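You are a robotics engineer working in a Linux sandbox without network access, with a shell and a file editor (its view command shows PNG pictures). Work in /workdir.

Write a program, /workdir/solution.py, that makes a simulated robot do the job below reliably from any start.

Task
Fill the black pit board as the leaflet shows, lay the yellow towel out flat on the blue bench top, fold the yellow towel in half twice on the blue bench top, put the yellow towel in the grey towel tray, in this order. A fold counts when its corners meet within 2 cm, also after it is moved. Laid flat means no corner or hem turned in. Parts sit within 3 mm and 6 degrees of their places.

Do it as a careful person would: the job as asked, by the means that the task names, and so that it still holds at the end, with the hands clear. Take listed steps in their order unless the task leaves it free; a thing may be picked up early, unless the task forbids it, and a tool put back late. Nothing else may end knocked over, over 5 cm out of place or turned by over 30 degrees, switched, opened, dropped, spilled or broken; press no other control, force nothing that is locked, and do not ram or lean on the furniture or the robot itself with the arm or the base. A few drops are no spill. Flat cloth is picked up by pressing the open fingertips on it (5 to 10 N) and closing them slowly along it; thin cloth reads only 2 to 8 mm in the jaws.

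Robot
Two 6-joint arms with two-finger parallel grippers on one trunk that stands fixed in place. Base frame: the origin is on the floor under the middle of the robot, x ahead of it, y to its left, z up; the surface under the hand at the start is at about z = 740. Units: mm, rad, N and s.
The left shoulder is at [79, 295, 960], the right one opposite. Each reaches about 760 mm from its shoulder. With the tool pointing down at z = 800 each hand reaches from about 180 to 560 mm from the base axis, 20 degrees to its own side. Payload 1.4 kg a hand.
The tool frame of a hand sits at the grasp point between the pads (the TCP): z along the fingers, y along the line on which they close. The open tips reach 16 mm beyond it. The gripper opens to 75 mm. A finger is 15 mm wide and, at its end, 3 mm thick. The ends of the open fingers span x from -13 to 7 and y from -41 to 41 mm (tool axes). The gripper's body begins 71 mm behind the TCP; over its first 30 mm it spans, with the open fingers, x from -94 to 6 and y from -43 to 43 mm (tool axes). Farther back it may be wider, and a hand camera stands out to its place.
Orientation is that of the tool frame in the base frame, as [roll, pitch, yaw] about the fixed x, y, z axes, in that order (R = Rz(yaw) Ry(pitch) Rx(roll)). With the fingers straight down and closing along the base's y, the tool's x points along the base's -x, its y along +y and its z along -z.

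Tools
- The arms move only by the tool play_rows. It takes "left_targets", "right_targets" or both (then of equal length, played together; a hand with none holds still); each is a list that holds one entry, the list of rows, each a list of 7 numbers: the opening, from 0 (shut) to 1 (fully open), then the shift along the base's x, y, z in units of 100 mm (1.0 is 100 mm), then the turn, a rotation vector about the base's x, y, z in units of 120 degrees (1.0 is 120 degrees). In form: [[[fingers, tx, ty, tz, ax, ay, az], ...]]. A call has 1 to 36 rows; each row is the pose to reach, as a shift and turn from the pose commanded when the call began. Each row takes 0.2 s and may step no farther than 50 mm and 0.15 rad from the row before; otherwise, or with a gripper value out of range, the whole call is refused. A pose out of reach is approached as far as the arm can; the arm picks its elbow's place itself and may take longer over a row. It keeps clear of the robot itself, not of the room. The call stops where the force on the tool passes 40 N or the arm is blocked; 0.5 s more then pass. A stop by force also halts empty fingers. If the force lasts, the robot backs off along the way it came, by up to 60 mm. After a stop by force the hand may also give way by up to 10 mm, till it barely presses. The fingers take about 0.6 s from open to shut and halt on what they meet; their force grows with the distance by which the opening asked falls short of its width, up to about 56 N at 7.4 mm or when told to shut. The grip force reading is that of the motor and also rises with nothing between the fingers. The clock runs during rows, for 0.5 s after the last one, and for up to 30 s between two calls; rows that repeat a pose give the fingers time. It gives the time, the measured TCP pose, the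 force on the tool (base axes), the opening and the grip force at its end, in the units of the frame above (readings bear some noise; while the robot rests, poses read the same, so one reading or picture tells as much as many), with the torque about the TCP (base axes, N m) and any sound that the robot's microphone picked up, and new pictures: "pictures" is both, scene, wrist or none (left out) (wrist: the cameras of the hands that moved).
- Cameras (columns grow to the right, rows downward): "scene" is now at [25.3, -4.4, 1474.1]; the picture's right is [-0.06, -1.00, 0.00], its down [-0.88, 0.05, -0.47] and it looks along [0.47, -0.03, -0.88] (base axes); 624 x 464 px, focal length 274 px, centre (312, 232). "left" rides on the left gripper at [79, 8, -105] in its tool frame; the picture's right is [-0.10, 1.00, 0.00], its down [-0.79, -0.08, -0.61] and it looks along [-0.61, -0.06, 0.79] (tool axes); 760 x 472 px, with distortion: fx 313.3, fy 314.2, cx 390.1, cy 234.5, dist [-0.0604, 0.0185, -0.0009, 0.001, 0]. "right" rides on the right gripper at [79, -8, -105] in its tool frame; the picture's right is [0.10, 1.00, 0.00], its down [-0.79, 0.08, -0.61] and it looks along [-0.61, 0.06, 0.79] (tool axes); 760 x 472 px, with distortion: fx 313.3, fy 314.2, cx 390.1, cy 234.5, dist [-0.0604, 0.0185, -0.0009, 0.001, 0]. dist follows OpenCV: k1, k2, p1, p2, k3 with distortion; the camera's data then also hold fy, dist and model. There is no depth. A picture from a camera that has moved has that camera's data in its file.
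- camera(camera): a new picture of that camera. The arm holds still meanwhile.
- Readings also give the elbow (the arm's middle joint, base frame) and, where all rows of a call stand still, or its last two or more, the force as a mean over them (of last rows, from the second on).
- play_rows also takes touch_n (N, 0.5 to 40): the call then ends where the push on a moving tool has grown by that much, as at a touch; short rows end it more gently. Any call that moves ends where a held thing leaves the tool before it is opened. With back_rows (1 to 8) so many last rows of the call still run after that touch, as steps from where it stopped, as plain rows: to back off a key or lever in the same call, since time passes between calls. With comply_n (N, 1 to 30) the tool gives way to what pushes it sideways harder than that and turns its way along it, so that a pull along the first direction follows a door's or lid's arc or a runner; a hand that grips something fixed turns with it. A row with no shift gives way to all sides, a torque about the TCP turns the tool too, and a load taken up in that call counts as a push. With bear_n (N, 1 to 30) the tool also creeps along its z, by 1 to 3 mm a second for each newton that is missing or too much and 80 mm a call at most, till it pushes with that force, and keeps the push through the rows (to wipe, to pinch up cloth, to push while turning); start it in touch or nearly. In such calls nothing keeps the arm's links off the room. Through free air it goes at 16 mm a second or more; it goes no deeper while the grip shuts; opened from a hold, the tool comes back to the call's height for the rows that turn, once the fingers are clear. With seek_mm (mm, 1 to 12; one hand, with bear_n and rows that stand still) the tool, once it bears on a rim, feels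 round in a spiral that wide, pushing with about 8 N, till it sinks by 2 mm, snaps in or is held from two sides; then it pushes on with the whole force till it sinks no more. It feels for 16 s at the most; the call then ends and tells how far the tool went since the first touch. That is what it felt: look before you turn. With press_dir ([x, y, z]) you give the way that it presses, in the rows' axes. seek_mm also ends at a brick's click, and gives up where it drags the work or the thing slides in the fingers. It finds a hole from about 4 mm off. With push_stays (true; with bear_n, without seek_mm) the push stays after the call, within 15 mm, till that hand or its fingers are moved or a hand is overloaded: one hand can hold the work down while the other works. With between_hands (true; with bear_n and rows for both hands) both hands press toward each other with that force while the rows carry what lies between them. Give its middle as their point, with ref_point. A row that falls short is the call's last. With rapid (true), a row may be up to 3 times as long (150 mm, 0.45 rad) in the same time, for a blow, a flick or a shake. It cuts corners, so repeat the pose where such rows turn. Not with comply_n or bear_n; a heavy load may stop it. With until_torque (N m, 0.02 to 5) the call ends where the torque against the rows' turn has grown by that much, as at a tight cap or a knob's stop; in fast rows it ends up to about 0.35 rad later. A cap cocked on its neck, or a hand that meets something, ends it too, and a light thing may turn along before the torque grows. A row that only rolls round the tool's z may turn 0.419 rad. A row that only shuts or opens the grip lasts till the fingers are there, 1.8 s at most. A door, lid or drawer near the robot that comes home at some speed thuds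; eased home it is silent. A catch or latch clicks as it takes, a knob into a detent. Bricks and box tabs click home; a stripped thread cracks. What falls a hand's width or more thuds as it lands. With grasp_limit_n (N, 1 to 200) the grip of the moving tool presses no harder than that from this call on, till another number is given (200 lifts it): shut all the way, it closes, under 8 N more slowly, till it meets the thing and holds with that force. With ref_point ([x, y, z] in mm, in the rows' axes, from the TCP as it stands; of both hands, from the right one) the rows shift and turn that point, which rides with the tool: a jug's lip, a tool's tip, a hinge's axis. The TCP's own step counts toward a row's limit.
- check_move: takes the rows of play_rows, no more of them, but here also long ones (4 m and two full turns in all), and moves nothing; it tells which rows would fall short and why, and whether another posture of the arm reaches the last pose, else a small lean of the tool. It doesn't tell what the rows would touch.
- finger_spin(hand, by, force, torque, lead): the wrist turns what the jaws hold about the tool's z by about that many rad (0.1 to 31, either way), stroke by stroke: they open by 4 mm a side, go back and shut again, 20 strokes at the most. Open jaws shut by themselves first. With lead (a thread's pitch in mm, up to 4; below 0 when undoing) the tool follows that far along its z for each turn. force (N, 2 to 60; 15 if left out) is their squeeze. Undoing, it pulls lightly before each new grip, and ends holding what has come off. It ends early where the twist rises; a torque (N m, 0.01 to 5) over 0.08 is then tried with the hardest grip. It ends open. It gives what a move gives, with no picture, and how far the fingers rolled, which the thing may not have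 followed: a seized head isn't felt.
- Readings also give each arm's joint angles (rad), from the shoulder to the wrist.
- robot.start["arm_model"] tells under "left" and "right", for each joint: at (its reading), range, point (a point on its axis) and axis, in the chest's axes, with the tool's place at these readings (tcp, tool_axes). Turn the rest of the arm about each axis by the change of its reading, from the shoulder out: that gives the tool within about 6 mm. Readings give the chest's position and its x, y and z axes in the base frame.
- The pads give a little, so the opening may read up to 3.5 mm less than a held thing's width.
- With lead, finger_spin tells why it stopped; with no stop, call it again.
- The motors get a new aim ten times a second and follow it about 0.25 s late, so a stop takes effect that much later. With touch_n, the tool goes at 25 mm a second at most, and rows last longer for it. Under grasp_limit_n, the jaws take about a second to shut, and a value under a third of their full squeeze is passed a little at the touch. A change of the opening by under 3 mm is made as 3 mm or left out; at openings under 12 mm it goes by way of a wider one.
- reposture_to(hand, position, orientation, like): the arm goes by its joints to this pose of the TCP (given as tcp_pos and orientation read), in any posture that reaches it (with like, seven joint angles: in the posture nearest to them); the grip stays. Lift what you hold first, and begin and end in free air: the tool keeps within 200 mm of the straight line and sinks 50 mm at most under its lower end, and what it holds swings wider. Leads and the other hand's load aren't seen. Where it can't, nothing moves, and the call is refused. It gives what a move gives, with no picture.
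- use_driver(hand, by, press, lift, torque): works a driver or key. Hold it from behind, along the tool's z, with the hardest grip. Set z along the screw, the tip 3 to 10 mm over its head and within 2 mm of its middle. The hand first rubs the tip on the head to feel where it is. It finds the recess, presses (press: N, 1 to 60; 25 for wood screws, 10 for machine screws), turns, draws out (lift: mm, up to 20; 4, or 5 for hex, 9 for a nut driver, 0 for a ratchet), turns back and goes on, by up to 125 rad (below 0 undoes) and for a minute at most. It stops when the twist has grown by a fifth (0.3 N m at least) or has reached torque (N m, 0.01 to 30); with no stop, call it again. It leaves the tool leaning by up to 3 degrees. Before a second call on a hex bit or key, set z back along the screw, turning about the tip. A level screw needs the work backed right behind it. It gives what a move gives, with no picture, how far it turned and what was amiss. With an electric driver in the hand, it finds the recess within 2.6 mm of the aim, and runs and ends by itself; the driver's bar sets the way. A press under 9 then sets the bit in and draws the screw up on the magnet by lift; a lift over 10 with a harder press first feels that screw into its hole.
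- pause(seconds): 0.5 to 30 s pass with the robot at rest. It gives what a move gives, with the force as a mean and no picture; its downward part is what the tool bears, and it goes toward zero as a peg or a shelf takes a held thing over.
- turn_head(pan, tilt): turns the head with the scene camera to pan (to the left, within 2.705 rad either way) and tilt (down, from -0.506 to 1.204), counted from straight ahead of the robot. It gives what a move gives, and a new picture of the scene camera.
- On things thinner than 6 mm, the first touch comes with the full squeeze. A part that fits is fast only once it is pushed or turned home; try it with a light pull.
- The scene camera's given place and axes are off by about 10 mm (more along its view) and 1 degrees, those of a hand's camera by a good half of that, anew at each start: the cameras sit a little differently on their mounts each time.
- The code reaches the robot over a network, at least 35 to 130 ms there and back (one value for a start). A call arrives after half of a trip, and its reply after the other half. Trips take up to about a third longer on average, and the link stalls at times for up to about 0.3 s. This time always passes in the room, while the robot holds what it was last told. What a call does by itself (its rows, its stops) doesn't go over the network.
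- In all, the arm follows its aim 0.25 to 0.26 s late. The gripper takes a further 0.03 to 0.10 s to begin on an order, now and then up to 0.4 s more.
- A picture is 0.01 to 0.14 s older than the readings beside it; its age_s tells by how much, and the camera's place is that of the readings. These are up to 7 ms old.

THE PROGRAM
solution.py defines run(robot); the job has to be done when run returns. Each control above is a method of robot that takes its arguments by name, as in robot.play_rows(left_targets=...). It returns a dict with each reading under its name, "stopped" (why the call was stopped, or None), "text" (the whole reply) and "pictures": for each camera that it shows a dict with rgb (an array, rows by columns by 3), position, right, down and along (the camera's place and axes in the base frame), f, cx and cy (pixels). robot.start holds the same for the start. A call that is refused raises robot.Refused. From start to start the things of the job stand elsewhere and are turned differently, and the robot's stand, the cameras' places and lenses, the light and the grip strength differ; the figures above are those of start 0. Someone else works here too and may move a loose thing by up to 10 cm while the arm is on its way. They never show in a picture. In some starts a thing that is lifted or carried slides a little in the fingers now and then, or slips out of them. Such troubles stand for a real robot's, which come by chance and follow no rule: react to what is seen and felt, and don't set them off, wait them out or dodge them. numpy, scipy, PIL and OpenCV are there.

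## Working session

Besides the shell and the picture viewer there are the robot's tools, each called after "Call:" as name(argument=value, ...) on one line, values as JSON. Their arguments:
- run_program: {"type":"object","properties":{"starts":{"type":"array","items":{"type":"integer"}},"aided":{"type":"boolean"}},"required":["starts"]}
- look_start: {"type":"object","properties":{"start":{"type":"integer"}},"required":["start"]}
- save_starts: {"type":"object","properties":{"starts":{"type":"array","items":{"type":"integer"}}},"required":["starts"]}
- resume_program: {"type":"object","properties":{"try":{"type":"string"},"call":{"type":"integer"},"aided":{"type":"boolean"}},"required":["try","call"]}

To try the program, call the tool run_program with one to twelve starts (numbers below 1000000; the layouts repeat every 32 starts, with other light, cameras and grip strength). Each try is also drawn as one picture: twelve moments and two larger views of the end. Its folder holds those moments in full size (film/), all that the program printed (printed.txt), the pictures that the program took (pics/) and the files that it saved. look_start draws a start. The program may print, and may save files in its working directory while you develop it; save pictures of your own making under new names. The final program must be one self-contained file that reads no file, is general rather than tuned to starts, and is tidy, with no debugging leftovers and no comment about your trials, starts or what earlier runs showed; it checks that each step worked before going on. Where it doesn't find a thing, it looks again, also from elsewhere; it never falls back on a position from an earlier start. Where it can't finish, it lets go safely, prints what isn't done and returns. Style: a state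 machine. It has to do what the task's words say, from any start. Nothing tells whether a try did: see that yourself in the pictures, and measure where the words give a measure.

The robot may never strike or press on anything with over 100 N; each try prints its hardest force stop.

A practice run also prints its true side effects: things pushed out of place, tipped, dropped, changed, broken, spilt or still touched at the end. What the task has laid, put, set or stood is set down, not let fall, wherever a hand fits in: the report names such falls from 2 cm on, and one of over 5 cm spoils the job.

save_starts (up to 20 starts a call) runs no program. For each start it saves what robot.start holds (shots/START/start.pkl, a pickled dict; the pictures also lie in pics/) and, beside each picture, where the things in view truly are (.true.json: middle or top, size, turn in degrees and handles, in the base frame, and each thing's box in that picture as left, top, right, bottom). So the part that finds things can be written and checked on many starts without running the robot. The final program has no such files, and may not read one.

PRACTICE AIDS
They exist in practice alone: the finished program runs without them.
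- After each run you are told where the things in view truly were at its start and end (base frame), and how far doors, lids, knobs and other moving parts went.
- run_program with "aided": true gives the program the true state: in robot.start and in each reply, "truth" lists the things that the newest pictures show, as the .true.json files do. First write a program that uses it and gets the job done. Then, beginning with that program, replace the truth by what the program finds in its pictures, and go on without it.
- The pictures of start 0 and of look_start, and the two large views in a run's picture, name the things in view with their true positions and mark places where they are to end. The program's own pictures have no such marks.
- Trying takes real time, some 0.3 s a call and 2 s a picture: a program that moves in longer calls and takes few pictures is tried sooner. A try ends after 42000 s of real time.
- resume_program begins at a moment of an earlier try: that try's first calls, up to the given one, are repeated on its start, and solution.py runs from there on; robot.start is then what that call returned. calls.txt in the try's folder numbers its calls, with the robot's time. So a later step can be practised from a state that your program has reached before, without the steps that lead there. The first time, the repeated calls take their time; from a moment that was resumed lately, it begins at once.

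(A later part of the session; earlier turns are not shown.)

Call:
run_program(starts=[480,482,485,488,491,494,497,499,502,506,507,511], aided=false)

```text
start 480: the program ran to its end; ended at 1135 s after 694 calls; force stops 0; side effects: none; picture: runs/042_start480/film.png
truly, at the start (base frame, mm): black pit board middle [501.0, 282.0, 763.0], turned -110.0 degrees; red wheel nut middle [270.0, 281.0, 750.0], turned -126.0 degrees; red wheel nut middle [306.0, 383.0, 750.0], turned -76.0 degrees; blue wheel nut middle [413.0, 505.0, 750.0], turned 158.0 degrees; blue wheel nut middle [251.0, 523.0, 750.0], turned -13.0 degrees; wheel nut socket middle [252.0, 192.0, 761.0], turned -31.0 degrees; orange paint marker middle [250.0, -302.0, 747.0], turned -7.0 degrees; green valve tool middle [264.0, -40.0, 746.0], turned 139.0 degrees; tyre pressure tester middle [315.0, -337.0, 747.0], turned -7.0 degrees; yellow towel middle [476.0, -14.0, 760.0], its own corners [[446.0, 18.0, 743.0], [364.0, -53.0, 743.0], [583.0, -130.0, 743.0], [488.0, 82.0, 764.0]], 41% lying open; blue bench top top [548.0, 30.0, 740.0], turned -90.0 degrees; tray top [479.0, -251.0, 744.0], turned -103.0 degrees; grey towel tray middle [479.0, -251.0, 752.0], turned -103.0 degrees
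truly, at the end (base frame, mm): black pit board middle [501.0, 282.0, 763.0], turned -110.0 degrees; red wheel nut middle [493.0, 374.0, 764.0], turned -110.0 degrees; red wheel nut middle [567.0, 347.0, 764.0], turned -107.0 degrees; blue wheel nut middle [510.0, 189.0, 764.0], turned 72.0 degrees; blue wheel nut middle [435.0, 217.0, 764.0], turned -108.0 degrees; wheel nut socket middle [466.0, 295.0, 775.0], turned -20.0 degrees; orange paint marker middle [555.0, 302.0, 817.0], turned 89.0 degrees; green valve tool middle [541.0, 267.0, 800.0], turned 40.0 degrees; tyre pressure tester middle [530.0, 230.0, 818.0], turned 67.0 degrees; yellow towel middle [467.0, -252.0, 757.0], its own corners [[402.0, -180.0, 765.0], [412.0, -179.0, 747.0], [410.0, -179.0, 752.0], [399.0, -167.0, 757.0]], 27% lying open; blue bench top top [548.0, 30.0, 740.0], turned -90.0 degrees; tray top [475.0, -255.0, 744.0], turned -104.0 degrees
Setback: the arm was stopped on its way.
Setback: the towel is not where it was seen.
Setback: the towel is not where it was seen.
Setback: a pinch has not taken the layers it should.
The board is filled, and the folded towel lies in the tray.

start 482: the program ran to its end; ended at 536 s after 349 calls; force stops 0; side effects: none; picture: runs/042_start482/film.png
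truly, at the start (base frame, mm): black pit board middle [487.0, 112.0, 763.0], turned -71.0 degrees; red wheel nut middle [311.0, 134.0, 750.0], turned -105.0 degrees; red wheel nut middle [321.0, -8.0, 750.0], turned 18.0 degrees; blue wheel nut middle [368.0, -87.0, 750.0], turned -165.0 degrees; blue wheel nut middle [315.0, 250.0, 750.0], turned 164.0 degrees; wheel nut socket middle [339.0, 414.0, 761.0], turned 81.0 degrees; orange paint marker middle [272.0, -464.0, 747.0], turned -36.0 degrees; green valve tool middle [252.0, -153.0, 746.0], turned 140.0 degrees; tyre pressure tester middle [360.0, -363.0, 747.0], turned -11.0 degrees; yellow towel middle [558.0, -171.0, 759.0], its own corners [[541.0, -109.0, 743.0], [437.0, -165.0, 743.0], [667.0, -302.0, 743.0], [614.0, -86.0, 744.0]], 37% lying open; blue bench top top [548.0, -120.0, 740.0], turned -90.0 degrees; tray top [550.0, -452.0, 744.0], turned -114.0 degrees; grey towel tray middle [550.0, -452.0, 752.0], turned -114.0 degrees
truly, at the end (base frame, mm): black pit board middle [487.0, 112.0, 763.0], turned -71.0 degrees; red wheel nut middle [422.0, 179.0, 764.0], turned -10.0 degrees; red wheel nut middle [497.0, 205.0, 764.0], turned 49.0 degrees; blue wheel nut middle [552.0, 46.0, 764.0], turned 111.0 degrees; blue wheel nut middle [476.0, 19.0, 764.0], turned -130.0 degrees; wheel nut socket middle [378.0, 301.0, 764.0], turned -147.0 degrees; orange paint marker middle [272.0, -464.0, 747.0], turned -36.0 degrees; green valve tool middle [252.0, -153.0, 746.0], turned 140.0 degrees; tyre pressure tester middle [360.0, -363.0, 747.0], turned -11.0 degrees; yellow towel middle [566.0, -188.0, 758.0], its own corners [[587.0, -137.0, 779.0], [477.0, -250.0, 780.0], [611.0, -336.0, 743.0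], [627.0, -81.0, 744.0]], 41% lying open; blue bench top top [548.0, -120.0, 740.0], turned -90.0 degrees; tray top [550.0, -452.0, 744.0], turned -114.0 degrees
Setback: the arm was stopped on its way.
Setback: the arm was stopped on its way.
Setback: a pinch has not taken the layers it should.
Not done: the socket is not on the board; the valve tool is not on the board; the paint marker is not on the board; the pressure tester is not on the board; the towel is not folded twice; the towel is not in the tray, or the tray is not back in its place.

start 485: the program ran to its end; ended at 571 s after 413 calls; force stops 0; side effects: none; picture: runs/042_start485/film.png
truly, at the start (base frame, mm): black pit board middle [623.0, 263.0, 763.0], turned 102.0 degrees; red wheel nut middle [435.0, -18.0, 750.0], turned 4.0 degrees; red wheel nut middle [444.0, 410.0, 750.0], turned -121.0 degrees; blue wheel nut middle [680.0, 80.0, 750.0], turned 133.0 degrees; blue wheel nut middle [423.0, 280.0, 750.0], turned 69.0 degrees; wheel nut socket middle [492.0, 51.0, 761.0], turned 179.0 degrees; orange paint marker middle [357.0, -329.0, 747.0], turned 4.0 degrees; green valve tool middle [381.0, -169.0, 746.0], turned -170.0 degrees; tyre pressure tester middle [412.0, -403.0, 747.0], turned -10.0 degrees; yellow towel middle [541.0, -138.0, 760.0], its own corners [[515.0, -80.0, 743.0], [428.0, -172.0, 743.0], [689.0, -210.0, 759.0], [545.0, -37.0, 746.0]], 36% lying open; blue bench top top [648.0, -70.0, 740.0], turned -90.0 degrees; tray top [558.0, -325.0, 744.0], turned -87.0 degrees; grey towel tray middle [558.0, -325.0, 752.0], turned -87.0 degrees
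truly, at the end (base frame, mm): black pit board middle [623.0, 263.0, 763.0], turned 102.0 degrees; red wheel nut middle [679.0, 189.0, 764.0], turned -18.0 degrees; red wheel nut middle [601.0, 173.0, 764.0], turned -138.0 degrees; blue wheel nut middle [645.0, 353.0, 764.0], turned 161.0 degrees; blue wheel nut middle [568.0, 337.0, 764.0], turned 102.0 degrees; wheel nut socket middle [661.0, 271.0, 775.0], turned -80.0 degrees; orange paint marker middle [592.0, 219.0, 817.0], turned 136.0 degrees; green valve tool middle [583.0, 255.0, 800.0], turned 87.0 degrees; tyre pressure tester middle [577.0, 291.0, 818.0], turned 97.0 degrees; yellow towel middle [554.0, -324.0, 756.0], its own corners [[473.0, -264.0, 747.0], [477.0, -255.0, 753.0], [481.0, -259.0, 762.0], [479.0, -269.0, 768.0]], 27% lying open; blue bench top top [648.0, -70.0, 740.0], turned -90.0 degrees; tray top [558.0, -325.0, 744.0], turned -87.0 degrees
The board is filled, and the folded towel lies in the tray.

start 488: the program ran to its end; ended at 765 s after 490 calls; force stops 0; side effects: none; picture: runs/042_start488/film.png
truly, at the start (base frame, mm): black pit board middle [454.0, 257.0, 763.0], turned -113.0 degrees; red wheel nut middle [276.0, 284.0, 750.0], turned -40.0 degrees; red wheel nut middle [290.0, 40.0, 750.0], turned 23.0 degrees; blue wheel nut middle [318.0, 451.0, 750.0], turned 175.0 degrees; blue wheel nut middle [256.0, 128.0, 750.0], turned -159.0 degrees; wheel nut socket middle [354.0, 524.0, 761.0], turned -158.0 degrees; orange paint marker middle [242.0, -317.0, 747.0], turned 0.0 degrees; green valve tool middle [314.0, -148.0, 746.0], turned -179.0 degrees; tyre pressure tester middle [328.0, -318.0, 747.0], turned -24.0 degrees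; yellow towel middle [475.0, -71.0, 760.0], its own corners [[452.0, -8.0, 743.0], [362.0, -72.0, 743.0], [611.0, -159.0, 743.0], [481.0, 30.0, 761.0]], 35% lying open; blue bench top top [548.0, -20.0, 740.0], turned -90.0 degrees; tray top [555.0, -339.0, 744.0], turned -71.0 degrees; grey towel tray middle [555.0, -339.0, 752.0], turned -71.0 degrees
truly, at the end (base frame, mm): black pit board middle [454.0, 257.0, 763.0], turned -113.0 degrees; red wheel nut middle [524.0, 318.0, 764.0], turned 128.0 degrees; red wheel nut middle [450.0, 350.0, 764.0], turned 7.0 degrees; blue wheel nut middle [457.0, 163.0, 764.0], turned -173.0 degrees; blue wheel nut middle [384.0, 195.0, 764.0], turned 6.0 degrees; wheel nut socket middle [418.0, 272.0, 775.0], turned 68.0 degrees; orange paint marker middle [509.0, 275.0, 817.0], turned 72.0 degrees; green valve tool middle [493.0, 240.0, 800.0], turned 155.0 degrees; tyre pressure tester middle [477.0, 202.0, 818.0], turned 4.0 degrees; yellow towel middle [552.0, -329.0, 756.0], its own corners [[465.0, -277.0, 752.0], [462.0, -287.0, 765.0], [466.0, -299.0, 768.0], [463.0, -280.0, 747.0]], 26% lying open; blue bench top top [548.0, -20.0, 740.0], turned -90.0 degrees; tray top [555.0, -339.0, 744.0], turned -71.0 degrees
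Setback: a pinch has not taken the layers it should.
The board is filled, and the folded towel lies in the tray.

start 491: the program ran to its end; ended at 689 s after 477 calls; force stops 0; side effects: none; picture: runs/042_start491/film.png
truly, at the start (base frame, mm): black pit board middle [463.0, 277.0, 763.0], turned -78.0 degrees; red wheel nut middle [232.0, 344.0, 750.0], turned -162.0 degrees; red wheel nut middle [196.0, 78.0, 750.0], turned 74.0 degrees; blue wheel nut middle [275.0, 89.0, 750.0], turned 71.0 degrees; blue wheel nut middle [313.0, 475.0, 750.0], turned 7.0 degrees; wheel nut socket middle [309.0, 214.0, 761.0], turned 151.0 degrees; orange paint marker middle [198.0, -388.0, 747.0], turned -10.0 degrees; green valve tool middle [257.0, -230.0, 746.0], turned 153.0 degrees; tyre pressure tester middle [307.0, -385.0, 747.0], turned 22.0 degrees; yellow towel middle [394.0, 20.0, 758.0], its own corners [[351.0, 64.0, 743.0], [290.0, -35.0, 743.0], [552.0, -21.0, 743.0], [379.0, 130.0, 744.0]], 37% lying open; blue bench top top [498.0, -20.0, 740.0], turned -90.0 degrees; tray top [545.0, -379.0, 744.0], turned -73.0 degrees; leaflet middle [680.0, 292.0, 873.0], turned -88.0 degrees
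truly, at the end (base frame, mm): black pit board middle [463.0, 277.0, 763.0], turned -78.0 degrees; red wheel nut middle [485.0, 367.0, 764.0], turned -138.0 degrees; red wheel nut middle [406.0, 351.0, 764.0], turned 102.0 degrees; blue wheel nut middle [441.0, 187.0, 764.0], turned -139.0 degrees; blue wheel nut middle [520.0, 203.0, 764.0], turned -137.0 degrees; wheel nut socket middle [425.0, 270.0, 775.0], turned -78.0 degrees; orange paint marker middle [496.0, 322.0, 817.0], turned 9.0 degrees; green valve tool middle [504.0, 286.0, 800.0], turned 41.0 degrees; tyre pressure tester middle [511.0, 246.0, 818.0], turned -7.0 degrees; yellow towel middle [542.0, -371.0, 756.0], its own corners [[458.0, -314.0, 756.0], [464.0, -309.0, 750.0], [458.0, -316.0, 747.0], [461.0, -326.0, 765.0]], 26% lying open; blue bench top top [498.0, -20.0, 740.0], turned -90.0 degrees; tray top [544.0, -383.0, 744.0], turned -73.0 degrees
The board is filled, and the folded towel lies in the tray.

start 494: the program ran to its end; ended at 816 s after 526 calls; force stops 0; side effects: none; picture: runs/042_start494/film.png
truly, at the start (base frame, mm): black pit board middle [573.0, 216.0, 763.0], turned 72.0 degrees; red wheel nut middle [417.0, 411.0, 750.0], turned 166.0 degrees; red wheel nut middle [389.0, 128.0, 750.0], turned -37.0 degrees; blue wheel nut middle [317.0, 323.0, 750.0], turned 175.0 degrees; blue wheel nut middle [423.0, 569.0, 750.0], turned -150.0 degrees; wheel nut socket middle [406.0, 228.0, 761.0], turned -124.0 degrees; orange paint marker middle [309.0, -282.0, 747.0], turned -17.0 degrees; green valve tool middle [285.0, -5.0, 746.0], turned 157.0 degrees; tyre pressure tester middle [447.0, -295.0, 747.0], turned -7.0 degrees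; yellow towel middle [570.0, -80.0, 758.0], its own corners [[564.0, -17.0, 743.0], [459.0, -62.0, 743.0], [679.0, -175.0, 745.0], [642.0, 28.0, 744.0]], 35% lying open; tray top [602.0, -336.0, 744.0], turned -92.0 degrees; grey towel tray middle [602.0, -336.0, 752.0], turned -92.0 degrees
truly, at the end (base frame, mm): black pit board middle [573.0, 216.0, 763.0], turned 72.0 degrees; red wheel nut middle [585.0, 124.0, 764.0], turned 74.0 degrees; red wheel nut middle [509.0, 149.0, 764.0], turned -109.0 degrees; blue wheel nut middle [561.0, 308.0, 764.0], turned 131.0 degrees; blue wheel nut middle [637.0, 283.0, 764.0], turned 72.0 degrees; wheel nut socket middle [610.0, 204.0, 775.0], turned 163.0 degrees; orange paint marker middle [523.0, 194.0, 817.0], turned 106.0 degrees; green valve tool middle [534.0, 230.0, 800.0], turned 42.0 degrees; tyre pressure tester middle [548.0, 265.0, 818.0], turned 83.0 degrees; yellow towel middle [604.0, -345.0, 757.0], its own corners [[551.0, -273.0, 764.0], [544.0, -283.0, 768.0], [528.0, -276.0, 748.0], [537.0, -268.0, 756.0]], 26% lying open; blue bench top top [598.0, -20.0, 740.0], turned -90.0 degrees; tray top [605.0, -341.0, 744.0], turned -92.0 degrees
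Setback: the towel is not where it was seen.
Setback: a pinch has not taken the layers it should.
Setback: there is no clear way for the arm.
The board is filled, and the folded towel lies in the tray.

start 497: the program ran to its end; ended at 302 s after 252 calls; force stops 0; side effects: pk marker is still touched; picture: runs/042_start497/film.png
truly, at the start (base frame, mm): black pit board middle [507.0, 109.0, 763.0], turned 3.0 degrees; red wheel nut middle [326.0, 238.0, 750.0], turned 133.0 degrees; red wheel nut middle [328.0, 12.0, 750.0], turned -68.0 degrees; blue wheel nut middle [334.0, -112.0, 750.0], turned -51.0 degrees; blue wheel nut middle [395.0, 375.0, 750.0], turned 125.0 degrees; wheel nut socket middle [560.0, 280.0, 761.0], turned -158.0 degrees; orange paint marker middle [282.0, -423.0, 747.0], turned -1.0 degrees; green valve tool middle [228.0, -272.0, 746.0], turned 172.0 degrees; tyre pressure tester middle [324.0, -363.0, 747.0], turned -6.0 degrees; yellow towel middle [465.0, -149.0, 758.0], its own corners [[336.0, -80.0, 743.0], [371.0, -188.0, 744.0], [610.0, -218.0, 743.0], [485.0, -59.0, 752.0]], 35% lying open; blue bench top top [548.0, -120.0, 740.0], turned -90.0 degrees; tray top [505.0, -389.0, 744.0], turned -101.0 degrees; grey towel tray middle [505.0, -389.0, 752.0], turned -101.0 degrees
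truly, at the end (base frame, mm): black pit board middle [507.0, 109.0, 763.0], turned 3.0 degrees; red wheel nut middle [425.0, 65.0, 764.0], turned 64.0 degrees; red wheel nut middle [420.0, 144.0, 764.0], turned -58.0 degrees; blue wheel nut middle [589.0, 153.0, 764.0], turned 65.0 degrees; blue wheel nut middle [593.0, 74.0, 764.0], turned 64.0 degrees; wheel nut socket middle [510.0, 70.0, 775.0], turned -176.0 degrees; orange paint marker middle [317.0, -89.0, 831.0], turned 144.0 degrees; green valve tool middle [505.0, 151.0, 800.0], turned 78.0 degrees; tyre pressure tester middle [324.0, -363.0, 747.0], turned -6.0 degrees; yellow towel middle [464.0, -150.0, 756.0], its own corners [[338.0, -46.0, 743.0], [372.0, -194.0, 745.0], [610.0, -218.0, 743.0], [486.0, -59.0, 752.0]], 39% lying open; blue bench top top [548.0, -120.0, 740.0], turned -90.0 degrees; tray top [505.0, -389.0, 744.0], turned -101.0 degrees; grey towel tray middle [505.0, -389.0, 752.0], turned -101.0 degrees
Setback: there is no clear way for the arm.
Setback: there is no clear way for the arm.
Setback: there is no clear way for the arm.
Setback: there is no clear way for the arm.
Setback: there is no clear way for the arm.
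Setback: there is no clear way for the arm.
Setback: there is no clear way for the arm.
Setback: there is no clear way for the arm.
Setback: there is no clear way for the arm.
Setback: there is no clear way for the arm.
Setback: there is no clear way for the arm.
Setback: there is no clear way for the arm.
Setback: there is no clear way for the arm.
Setback: there is no clear way for the arm.
Setback: there is no clear way for the arm.
Setback: there is no clear way for the arm.
Setback: there is no clear way for the arm.
Could not get clear: there is no clear way for the arm.
Could not get clear: there is no clear way for the arm.
Not done: the paint marker is not on the board; the pressure tester is not on the board; the towel is not folded twice; the towel is not in the tray, or the tray is not back in its place.

start 499: the program ran to its end; ended at 651 s after 426 calls; force stops 0; side effects: none; picture: runs/042_start499/film.png
truly, at the start (base frame, mm): black pit board middle [438.0, 321.0, 763.0], turned 74.0 degrees; red wheel nut middle [275.0, 511.0, 750.0], turned 178.0 degrees; red wheel nut middle [255.0, 40.0, 750.0], turned -14.0 degrees; blue wheel nut middle [274.0, 225.0, 750.0], turned 59.0 degrees; blue wheel nut middle [206.0, 399.0, 750.0], turned -157.0 degrees; wheel nut socket middle [278.0, 322.0, 761.0], turned 3.0 degrees; orange paint marker middle [230.0, -220.0, 747.0], turned 11.0 degrees; green valve tool middle [276.0, -53.0, 746.0], turned 160.0 degrees; tyre pressure tester middle [318.0, -297.0, 747.0], turned 3.0 degrees; yellow towel middle [465.0, -16.0, 758.0], its own corners [[419.0, 27.0, 743.0], [350.0, -62.0, 743.0], [602.0, -51.0, 743.0], [537.0, 116.0, 745.0]], 40% lying open; blue bench top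 top [498.0, 30.0, 740.0], turned -90.0 degrees; tray top [526.0, -254.0, 744.0], turned -85.0 degrees; grey towel tray middle [526.0, -254.0, 752.0], turned -85.0 degrees; leaflet middle [706.0, 252.0, 873.0], turned -86.0 degrees
truly, at the end (base frame, mm): black pit board middle [438.0, 321.0, 763.0], turned 74.0 degrees; red wheel nut middle [453.0, 229.0, 764.0], turned 134.0 degrees; red wheel nut middle [376.0, 253.0, 764.0], turned 134.0 degrees; blue wheel nut middle [501.0, 391.0, 764.0], turned 75.0 degrees; blue wheel nut middle [424.0, 413.0, 764.0], turned -47.0 degrees; wheel nut socket middle [475.0, 311.0, 775.0], turned -16.0 degrees; orange paint marker middle [388.0, 297.0, 817.0], turned 107.0 degrees; green valve tool middle [397.0, 334.0, 800.0], turned 89.0 degrees; tyre pressure tester middle [412.0, 370.0, 818.0], turned 84.0 degrees; yellow towel middle [524.0, -249.0, 757.0], its own corners [[455.0, -179.0, 753.0], [451.0, -184.0, 747.0], [440.0, -198.0, 767.0], [442.0, -188.0, 759.0]], 27% lying open; blue bench top top [498.0, 30.0, 740.0], turned -90.0 degrees; tray top [526.0, -255.0, 744.0], turned -85.0 degrees
The board is filled, and the folded towel lies in the tray.

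start 502: the program ran to its end; ended at 613 s after 431 calls; force stops 0; side effects: none; picture: runs/042_start502/film.png
truly, at the start (base frame, mm): black pit board middle [486.0, 289.0, 763.0], turned -72.0 degrees; red wheel nut middle [248.0, 325.0, 750.0], turned -5.0 degrees; red wheel nut middle [263.0, 144.0, 750.0], turned 29.0 degrees; blue wheel nut middle [330.0, 517.0, 750.0], turned 136.0 degrees; blue wheel nut middle [291.0, 441.0, 750.0], turned 109.0 degrees; wheel nut socket middle [329.0, 277.0, 761.0], turned -147.0 degrees; orange paint marker middle [246.0, -290.0, 747.0], turned -3.0 degrees; green valve tool middle [261.0, -1.0, 746.0], turned 149.0 degrees; tyre pressure tester middle [313.0, -246.0, 747.0], turned 2.0 degrees; yellow towel middle [514.0, 32.0, 757.0], its own corners [[468.0, 103.0, 743.0], [399.0, 11.0, 743.0], [643.0, -77.0, 743.0], [512.0, 151.0, 747.0]], 42% lying open; blue bench top top [548.0, 30.0, 740.0], turned -90.0 degrees; tray top [471.0, -246.0, 744.0], turned -97.0 degrees; grey towel tray middle [471.0, -246.0, 752.0], turned -97.0 degrees; leaflet middle [742.0, 331.0, 873.0], turned -88.0 degrees
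truly, at the end (base frame, mm): black pit board middle [486.0, 289.0, 763.0], turned -72.0 degrees; red wheel nut middle [499.0, 381.0, 764.0], turned -132.0 degrees; red wheel nut middle [423.0, 358.0, 764.0], turned 168.0 degrees; blue wheel nut middle [473.0, 197.0, 764.0], turned 108.0 degrees; blue wheel nut middle [550.0, 222.0, 764.0], turned 111.0 degrees; wheel nut socket middle [450.0, 278.0, 775.0], turned -163.0 degrees; orange paint marker middle [517.0, 338.0, 817.0], turned 66.0 degrees; green valve tool middle [526.0, 302.0, 800.0], turned 152.0 degrees; tyre pressure tester middle [540.0, 266.0, 818.0], turned 104.0 degrees; yellow towel middle [473.0, -254.0, 756.0], its own corners [[400.0, -185.0, 750.0], [414.0, -175.0, 752.0], [395.0, -190.0, 763.0], [401.0, -194.0, 768.0]], 27% lying open; blue bench top top [548.0, 30.0, 740.0], turned -90.0 degrees; tray top [475.0, -265.0, 744.0], turned -93.0 degrees
The board is filled, and the folded towel lies in the tray.

start 506: the program ran to its end; ended at 643 s after 447 calls; force stops 0; side effects: none; picture: runs/042_start506/film.png
truly, at the start (base frame, mm): black pit board middle [475.0, 30.0, 763.0], turned -107.0 degrees; red wheel nut middle [191.0, 209.0, 750.0], turned -120.0 degrees; red wheel nut middle [285.0, 278.0, 750.0], turned -141.0 degrees; blue wheel nut middle [320.0, 9.0, 750.0], turned 147.0 degrees; blue wheel nut middle [304.0, 134.0, 750.0], turned -111.0 degrees; wheel nut socket middle [220.0, -116.0, 761.0], turned 124.0 degrees; orange paint marker middle [204.0, -518.0, 747.0], turned -15.0 degrees; green valve tool middle [253.0, -291.0, 746.0], turned 173.0 degrees; tyre pressure tester middle [264.0, -534.0, 747.0], turned -8.0 degrees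; yellow towel middle [460.0, -240.0, 759.0], its own corners [[381.0, -168.0, 743.0], [345.0, -263.0, 743.0], [600.0, -326.0, 743.0], [471.0, -137.0, 745.0]], 38% lying open; blue bench top top [498.0, -220.0, 740.0], turned -90.0 degrees; tray top [439.0, -480.0, 744.0], turned -83.0 degrees; grey towel tray middle [439.0, -480.0, 752.0], turned -83.0 degrees
truly, at the end (base frame, mm): black pit board middle [475.0, 30.0, 763.0], turned -107.0 degrees; red wheel nut middle [537.0, 100.0, 764.0], turned -1.0 degrees; red wheel nut middle [461.0, 122.0, 764.0], turned -46.0 degrees; blue wheel nut middle [413.0, -38.0, 764.0], turned -164.0 degrees; blue wheel nut middle [490.0, -61.0, 764.0], turned -108.0 degrees; wheel nut socket middle [439.0, 42.0, 775.0], turned 166.0 degrees; orange paint marker middle [528.0, 54.0, 817.0], turned 62.0 degrees; green valve tool middle [517.0, 18.0, 800.0], turned 57.0 degrees; tyre pressure tester middle [507.0, -19.0, 818.0], turned 68.0 degrees; yellow towel middle [441.0, -474.0, 757.0], its own corners [[360.0, -407.0, 747.0], [374.0, -404.0, 753.0], [372.0, -401.0, 763.0], [368.0, -414.0, 768.0]], 27% lying open; blue bench top top [498.0, -220.0, 740.0], turned -90.0 degrees; tray top [439.0, -484.0, 744.0], turned -82.0 degrees
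Setback: the arm was stopped on its way.
The board is filled, and the folded towel lies in the tray.

start 507: the program ran to its end; ended at 750 s after 539 calls; force stops 0; side effects: none; picture: runs/042_start507/film.png
truly, at the start (base frame, mm): black pit board middle [562.0, 479.0, 763.0], turned 2.0 degrees; red wheel nut middle [382.0, 325.0, 750.0], turned 88.0 degrees; red wheel nut middle [561.0, 338.0, 750.0], turned -166.0 degrees; blue wheel nut middle [291.0, 585.0, 750.0], turned 74.0 degrees; blue wheel nut middle [308.0, 467.0, 750.0], turned -95.0 degrees; wheel nut socket middle [315.0, 260.0, 761.0], turned 84.0 degrees; orange paint marker middle [299.0, -143.0, 747.0], turned -12.0 degrees; green valve tool middle [389.0, 155.0, 746.0], turned -3.0 degrees; tyre pressure tester middle [372.0, -40.0, 747.0], turned 12.0 degrees; yellow towel middle [491.0, 150.0, 757.0], its own corners [[432.0, 246.0, 743.0], [376.0, 94.0, 743.0], [610.0, 39.0, 743.0], [546.0, 241.0, 744.0]], 38% lying open; blue bench top top [598.0, 180.0, 740.0], turned -90.0 degrees; tray top [584.0, -95.0, 744.0], turned -86.0 degrees; grey towel tray middle [584.0, -95.0, 752.0], turned -86.0 degrees
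truly, at the end (base frame, mm): black pit board middle [562.0, 479.0, 763.0], turned 2.0 degrees; red wheel nut middle [479.0, 437.0, 764.0], turned -178.0 degrees; red wheel nut middle [477.0, 516.0, 764.0], turned -119.0 degrees; blue wheel nut middle [647.0, 441.0, 764.0], turned 122.0 degrees; blue wheel nut middle [644.0, 522.0, 764.0], turned -119.0 degrees; wheel nut socket middle [562.0, 442.0, 775.0], turned 2.0 degrees; orange paint marker middle [523.0, 522.0, 817.0], turned 156.0 degrees; green valve tool middle [561.0, 522.0, 800.0], turned 1.0 degrees; tyre pressure tester middle [601.0, 523.0, 818.0], turned 118.0 degrees; yellow towel middle [562.0, -60.0, 759.0], its own corners [[492.0, 4.0, 777.0], [498.0, 2.0, 783.0], [499.0, 0.0, 792.0], [492.0, -9.0, 791.0]], 24% lying open; blue bench top top [598.0, 180.0, 740.0], turned -90.0 degrees; tray top [590.0, -104.0, 744.0], turned -86.0 degrees
Setback: the arm met something.
The board is filled, and the folded towel lies in the tray.

start 511: the program ran to its end; ended at 591 s after 413 calls; force stops 0; side effects: none; picture: runs/042_start511/film.png
truly, at the start (base frame, mm): black pit board middle [561.0, 204.0, 763.0], turned -70.0 degrees; red wheel nut middle [367.0, 198.0, 750.0], turned 6.0 degrees; red wheel nut middle [348.0, 95.0, 750.0], turned -151.0 degrees; blue wheel nut middle [487.0, 9.0, 750.0], turned 48.0 degrees; blue wheel nut middle [368.0, 428.0, 750.0], turned -13.0 degrees; wheel nut socket middle [364.0, -132.0, 761.0], turned 124.0 degrees; orange paint marker middle [309.0, -395.0, 747.0], turned 1.0 degrees; green valve tool middle [386.0, -261.0, 746.0], turned -173.0 degrees; tyre pressure tester middle [370.0, -497.0, 747.0], turned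 3.0 degrees; yellow towel middle [547.0, -186.0, 757.0], its own corners [[499.0, -151.0, 743.0], [450.0, -262.0, 743.0], [714.0, -215.0, 744.0], [505.0, -79.0, 746.0]], 44% lying open; blue bench top top [598.0, -120.0, 740.0], turned -90.0 degrees; tray top [550.0, -401.0, 744.0], turned -95.0 degrees; grey towel tray middle [550.0, -401.0, 752.0], turned -95.0 degrees
truly, at the end (base frame, mm): black pit board middle [561.0, 204.0, 763.0], turned -70.0 degrees; red wheel nut middle [569.0, 297.0, 764.0], turned -10.0 degrees; red wheel nut middle [495.0, 270.0, 764.0], turned -130.0 degrees; blue wheel nut middle [627.0, 140.0, 764.0], turned -9.0 degrees; blue wheel nut middle [552.0, 112.0, 764.0], turned -129.0 degrees; wheel nut socket middle [525.0, 191.0, 775.0], turned 109.0 degrees; orange paint marker middle [589.0, 254.0, 817.0], turned 83.0 degrees; green valve tool middle [601.0, 219.0, 800.0], turned 65.0 degrees; tyre pressure tester middle [617.0, 184.0, 818.0], turned 106.0 degrees; yellow towel middle [554.0, -363.0, 756.0], its own corners [[485.0, -289.0, 747.0], [489.0, -287.0, 754.0], [488.0, -287.0, 763.0], [489.0, -297.0, 768.0]], 26% lying open; blue bench top top [598.0, -120.0, 740.0], turned -90.0 degrees; tray top [552.0, -388.0, 744.0], turned -95.0 degrees
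The board is filled, and the folded towel lies in the tray.
```

```bash
cd /workdir && ls runs | grep ^042 && cat tmp/t41.py && cat tmp/t40.py
```

```text
042_start480
042_start482
042_start485
042_start488
042_start491
042_start494
042_start497
042_start499
042_start502
042_start506
042_start507
042_start511
import re,sys,glob,numpy as np,ast,itertools
np.set_printoptions(precision=0,suppress=True,linewidth=200)
A=[]
for d in sorted(sum((glob.glob('runs/%s_start*'%r) for r in sys.argv[1:]),[])):
    L=[l for l in open(d+'/log.txt') if re.search('>(stow|put_tray_back|fold_again)',l)]
    out=[]
    for key in ('>stow','>put_tray_back'):
        ls=[l for l in L if key in l and ' rel ' in l]
        if not ls: break
        l=ls[-1] if key=='>stow' else ls[0]
        q=np.array(ast.literal_eval(l.split('q01 ')[1].split(' |')[0]),float);at=np.array(ast.literal_eval(l.split(' at ')[1].split(' rel')[0]));rel=np.array(ast.literal_eval(l.split(' rel ')[1].split(' GAP')[0]))
        left=(q[0]-q[1])/np.linalg.norm(q[0]-q[1]);ahead=np.array([left[1],-left[0]]);mid=q.mean(0)+77*ahead
        v=at[:2]-mid;sx,sy=np.sign(v@ahead),np.sign(v@left)
        # rotate so that the corner is near-left
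        for k in range(4):
            if v@ahead<0 and v@left>0: break
            ahead,left=left,-ahead
        out.append(np.c_[rel[:,:2]@ahead,rel[:,:2]@left].ravel())
    if len(out)==2: A.append(out);print(d[-3:],out[0],out[1],out[1]-out[0])
A=np.array(A);np.set_printoptions(precision=1)
for n,X in (('bench',A[:,0]),('tray',A[:,1]),('diff',A[:,1]-A[:,0])): print(n,X.mean(0),X.std(0))
for par in (0,1): pass
def gap(X):
    P=np.concatenate([np.zeros((len(X),1,2)),X.reshape(-1,3,2)],1);return np.linalg.norm(P[:,:,None]-P[:,None],axis=3).max((1,2))
rng=np.random.default_rng(0);C=np.cov(A[:,1].T);S=rng.multivariate_normal(A[:,1].mean(0),C*1.3,4000);B=rng.multivariate_normal(A[:,0].mean(0),np.cov(A[:,0].T)*1.3,4000)
print('now',(gap(S)>20).mean(),(gap(B)>20).mean(),gap(S).mean())
res=[]
for b,s,gx,gy in itertools.product(range(-6,2),range(-4,3),range(-6,3),range(-3,6)):
    d=np.array([b+s,s,gx+b-s,gy-s,gx,gy]);res.append(((gap(S+d)>19).mean()+(gap(B+d)>19).mean(),gap(S+d).mean(),b,s,gx,gy))
for r in sorted(res)[:8]: print(np.round(r,3).tolist())
import re,sys,glob,numpy as np,ast
np.set_printoptions(precision=0,suppress=True,linewidth=200)
def clean(l): return re.sub(r'np\.float64|array','',l)
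rows=[]
for d in sorted(glob.glob('runs/%s_start*'%sys.argv[1])):
    L=[clean(l) for l in open(d+'/log.txt')]
    for i,l in enumerate(L):
        if '>fold_again' in l and 'letgo' in L[i-1] and 'see_corners' in L[i-3]:
            seen=np.array(ast.literal_eval(L[i-3].split('see_corners ')[1])[0])
            carry=ast.literal_eval(L[i-2].split('carry ')[1])
            lg=L[i-1].split('letgo ')[1]; k=lg.index(')] ')+2
            tips=np.array([t[1] for t in ast.literal_eval(lg[:k])]); goal=np.array([t[1] for t in carry[0]])
            rest=lg[k+1:].strip()
            def pairs(s):
                if s.startswith('pairs'):
                    P=[[ast.literal_eval(x) for x in p.split(']+[')[0:1] and [p.split(']+[')[0]+']','['+p.split(']+[')[1]]] for p in re.findall(r'\[[^\]]*\]\+\[[^\]]*\]',s)]
                    return np.array([[a,np.add(a,b)] for a,b in P])
                c=np.array(ast.literal_eval(s)); c=c[np.argsort(-c[:,1])]
                return np.array([sorted(c[:2].tolist(),key=lambda p:p[2]),sorted(c[2:].tolist(),key=lambda p:p[2])])
            P0=pairs(rest); P1=pairs(l[l.index('pairs'):])
            left=(seen[0]-seen[1])/np.linalg.norm(seen[0]-seen[1]); R=np.array([[left[1],-left[0]],left])
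            out=[]
            for h in (0,1):
                r=lambda v:(R@v[:2])
                out.append(np.r_[r(seen[h]-P0[h,0,:2]),r(tips[h]-goal[h]),(tips[h]-goal[h])[2],r(P0[h,1]-tips[h]),r(P1[h,1]-P0[h,1]),r(P1[h,0]-P0[h,0]),r(P1[h,1]-P1[h,0])])
            rows.append(out)
            print(d[-3:],'L',out[0],'R',out[1])
a=np.array(rows);np.set_printoptions(precision=1)
print('seen-true(2) settle(3) corner-tips(2) spring(2) lower moved(2) result(2)')
for h in (0,1): print('mean',a[:,h].mean(0));print('sd  ',a[:,h].std(0))
```

```bash
cd /workdir && tail -42 runs/042_start482/log.txt | cut -c1-220; echo; grep -v "recover\|PRINT Setback: there is no" runs/042_start497/log.txt | tail -32 | cut -c1-220
```

```text
 451 199.4 #168 PRINT Setback: the arm was stopped on its way. 
 459 202.5 #171 find_board (array([486.4, 110.9, 740. ]), -1.2365061915671283)
 478 209.9 #177 recover 
 541 242.0 #193 locate ('socket', False, False)
 550 246.7 #195 displacement ('r', array([-2.5,  2.5]), 0.05)
 591 253.2 #200 shut CORNER [('r', [469, -177], '54/15/-9', '54/15/0', 'miss', [1, 0, -2], [0, 1, -3], 5.4)] was 
 602 254.5 #201 lifted [(5.4, [465, -180, 23])] 
 624 257.0 #204 carry ([('r', [543, -177, 38], array([2., 0., 6.]), 5.4)], '')
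 624 257.0 #204 letgo [('r', [545, -176, 43], 5.4)] 
 654 263.6 #208 uncover_part 
 737 295.4 #224 locate ('socket', False, False)
 747 299.0 #226 displacement ('r', array([-5. , -2.5]), 0.01)
 794 306.9 #231 shut CORNER [('r', [654, -271], '16/35/9', '-41/35/0', 'miss', [1, 0, -2], [-2, -4, -9], 3.8)] was 
 806 308.2 #232 lifted [(3.5, [655, -272, 21])] 
 853 312.9 #235 carry ([('r', [567, -270, 40], array([ -3.,   1., -11.]), 3.2)], '')
 853 312.9 #235 letgo [('r', [564, -269, 28], 3.2)] 
 957 329.1 #239 uncover_part 
1040 361.4 #255 locate ('socket', False, False)
1054 366.0 #257 displacement ('r', array([ 7.5, 15. ]), 0.02)
1105 372.3 #262 shut CORNER [('r', [479, -153], '54/15/-9', '54/15/0', 'miss', [2, 1, -2], [-5, 1, -7], 3.8)] was 
1119 373.8 #263 lifted [(3.8, [477, -152, 21])] 
1146 376.2 #266 carry ([('r', [541, -185, 38], array([ 3., -2.,  6.]), 3.8)], '')
1146 376.2 #266 letgo [('r', [544, -187, 44], 3.8)] 
1181 383.0 #270 uncover_part 
1261 415.4 #286 locate ('socket', False, False)
1271 419.3 #288 displacement ('r', array([-7.5, -5. ]), 0.0)
1340 430.1 #293 shut CORNER [('r', [631, -244], '15/35/9', '15/35/0', 'miss', [2, 0, -1], [4, -3, -9], 0.0)] was 
1351 431.5 #294 lifted [(0.0, [634, -245, 16])] 
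1353 431.5 #295 letgo [('r', [634, -245, 16], 0.0)] 
1364 435.1 #297 pinch TROUBLE a pinch has not taken the layers it should
1364 435.1 #297 uncover_part TROUBLE a pinch has not taken the layers it should
1364 435.1 #297 PRINT Setback: a pinch has not taken the layers it should. 
1378 439.5 #300 recover 
1465 472.8 #316 locate ('socket', False, False)
1485 480.4 #318 displacement ('r', array([-2.5,  5. ]), 0.04)
1532 486.9 #323 shut CORNER [('r', [529, -100], '81/15/-9', '81/25/0', 'miss', [1, 1, 1], [-6, 0, -5], 3.8)] was 
1544 488.2 #324 lifted [(3.8, [527, -98, 27])] 
1568 490.8 #327 carry ([('r', [563, -172, 39], array([ 3., -2.,  0.]), 3.8)], '')
1568 490.8 #327 letgo [('r', [566, -173, 39], 3.8)] 
1606 498.1 #331 uncover_part 
1683 531.8 #347 locate ('socket', False, False)
1690 536.5 #349 PRINT Not done: the socket is not on the board; the valve tool is not on the board; the paint marker is not on the board; the pressure tester is not on the board; the towel is not folded twice; the towel 

 631 256.4 #211 sight_seat (True, 'l w11.9 hold [10.  -0.2 58.4] tilt -10.3', array([-5.5, 39.3, 84.5]))
 636 257.5 #213 sight_seat (True, 'l w11.9 hold [12.9 -0.3 58.9] tilt -10.3', array([-1.8, 43.8, 61. ]))
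 640 258.4 #215 sight_seat (True, 'l w11.9 hold [12.9 -0.3 58.9] tilt -10.3', array([-1.5, 43.4, 52.3]))
 643 259.2 #217 sight_seat (True, 'l w11.9 hold [12.7 -0.3 59.1] tilt -10.3', array([ 2.3, 41.9, 53.2]))
 647 260.1 #219 sight_seat (True, 'l w11.9 hold [12.7 -0.7 59.1] tilt -10.3', array([-0.1, 42.5, 50.9]))
 667 265.0 #224 lower (np.float64(1.9), array([-2.4,  1.1,  5.2]))
 682 268.1 #228 seat ('valve tool', '')
 688 270.3 #230 locate ('paint marker', (array([ 278., -424.,  747.]), np.float64(0.0)), {})
 715 279.1 #237 pick r w13.7 hold [26.  -0.   6.8] tilt -99.0
 810 301.7 #252 hand_over l w13.8 hold [23.9 -0.  75.6] tilt -20.2
 810 301.7 #252 seat TROUBLE there is no clear way for the arm
 810 301.7 #252 seat_part TROUBLE there is no clear way for the arm
 811 301.7 #252 put_aside TROUBLE there is no clear way for the arm
 811 301.7 #252 put_aside TROUBLE there is no clear way for the arm
 812 301.7 #252 put_aside TROUBLE there is no clear way for the arm
 812 301.7 #252 put_aside TROUBLE there is no clear way for the arm
 813 301.7 #252 put_aside TROUBLE there is no clear way for the arm
 813 301.7 #252 put_aside TROUBLE there is no clear way for the arm
 813 301.7 #252 put_aside TROUBLE there is no clear way for the arm
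 814 301.7 #252 put_aside TROUBLE there is no clear way for the arm
 814 301.7 #252 put_aside TROUBLE there is no clear way for the arm
 815 301.7 #252 put_aside TROUBLE there is no clear way for the arm
 815 301.7 #252 put_aside TROUBLE there is no clear way for the arm
 816 301.7 #252 put_aside TROUBLE there is no clear way for the arm
 816 301.7 #252 put_aside TROUBLE there is no clear way for the arm
 817 301.7 #252 put_aside TROUBLE there is no clear way for the arm
 817 301.7 #252 put_aside TROUBLE there is no clear way for the arm
 818 301.7 #252 put_aside TROUBLE there is no clear way for the arm
 818 301.7 #252 put_aside TROUBLE there is no clear way for the arm
 818 301.7 #252 PRINT Could not get clear: there is no clear way for the arm. 
 818 301.7 #252 PRINT Could not get clear: there is no clear way for the arm. 
 818 301.7 #252 PRINT Not done: the paint marker is not on the board; the pressure tester is not on the board; the towel is not folded twice; the towel is not in the tray, or the tray is not back in its place. 
```

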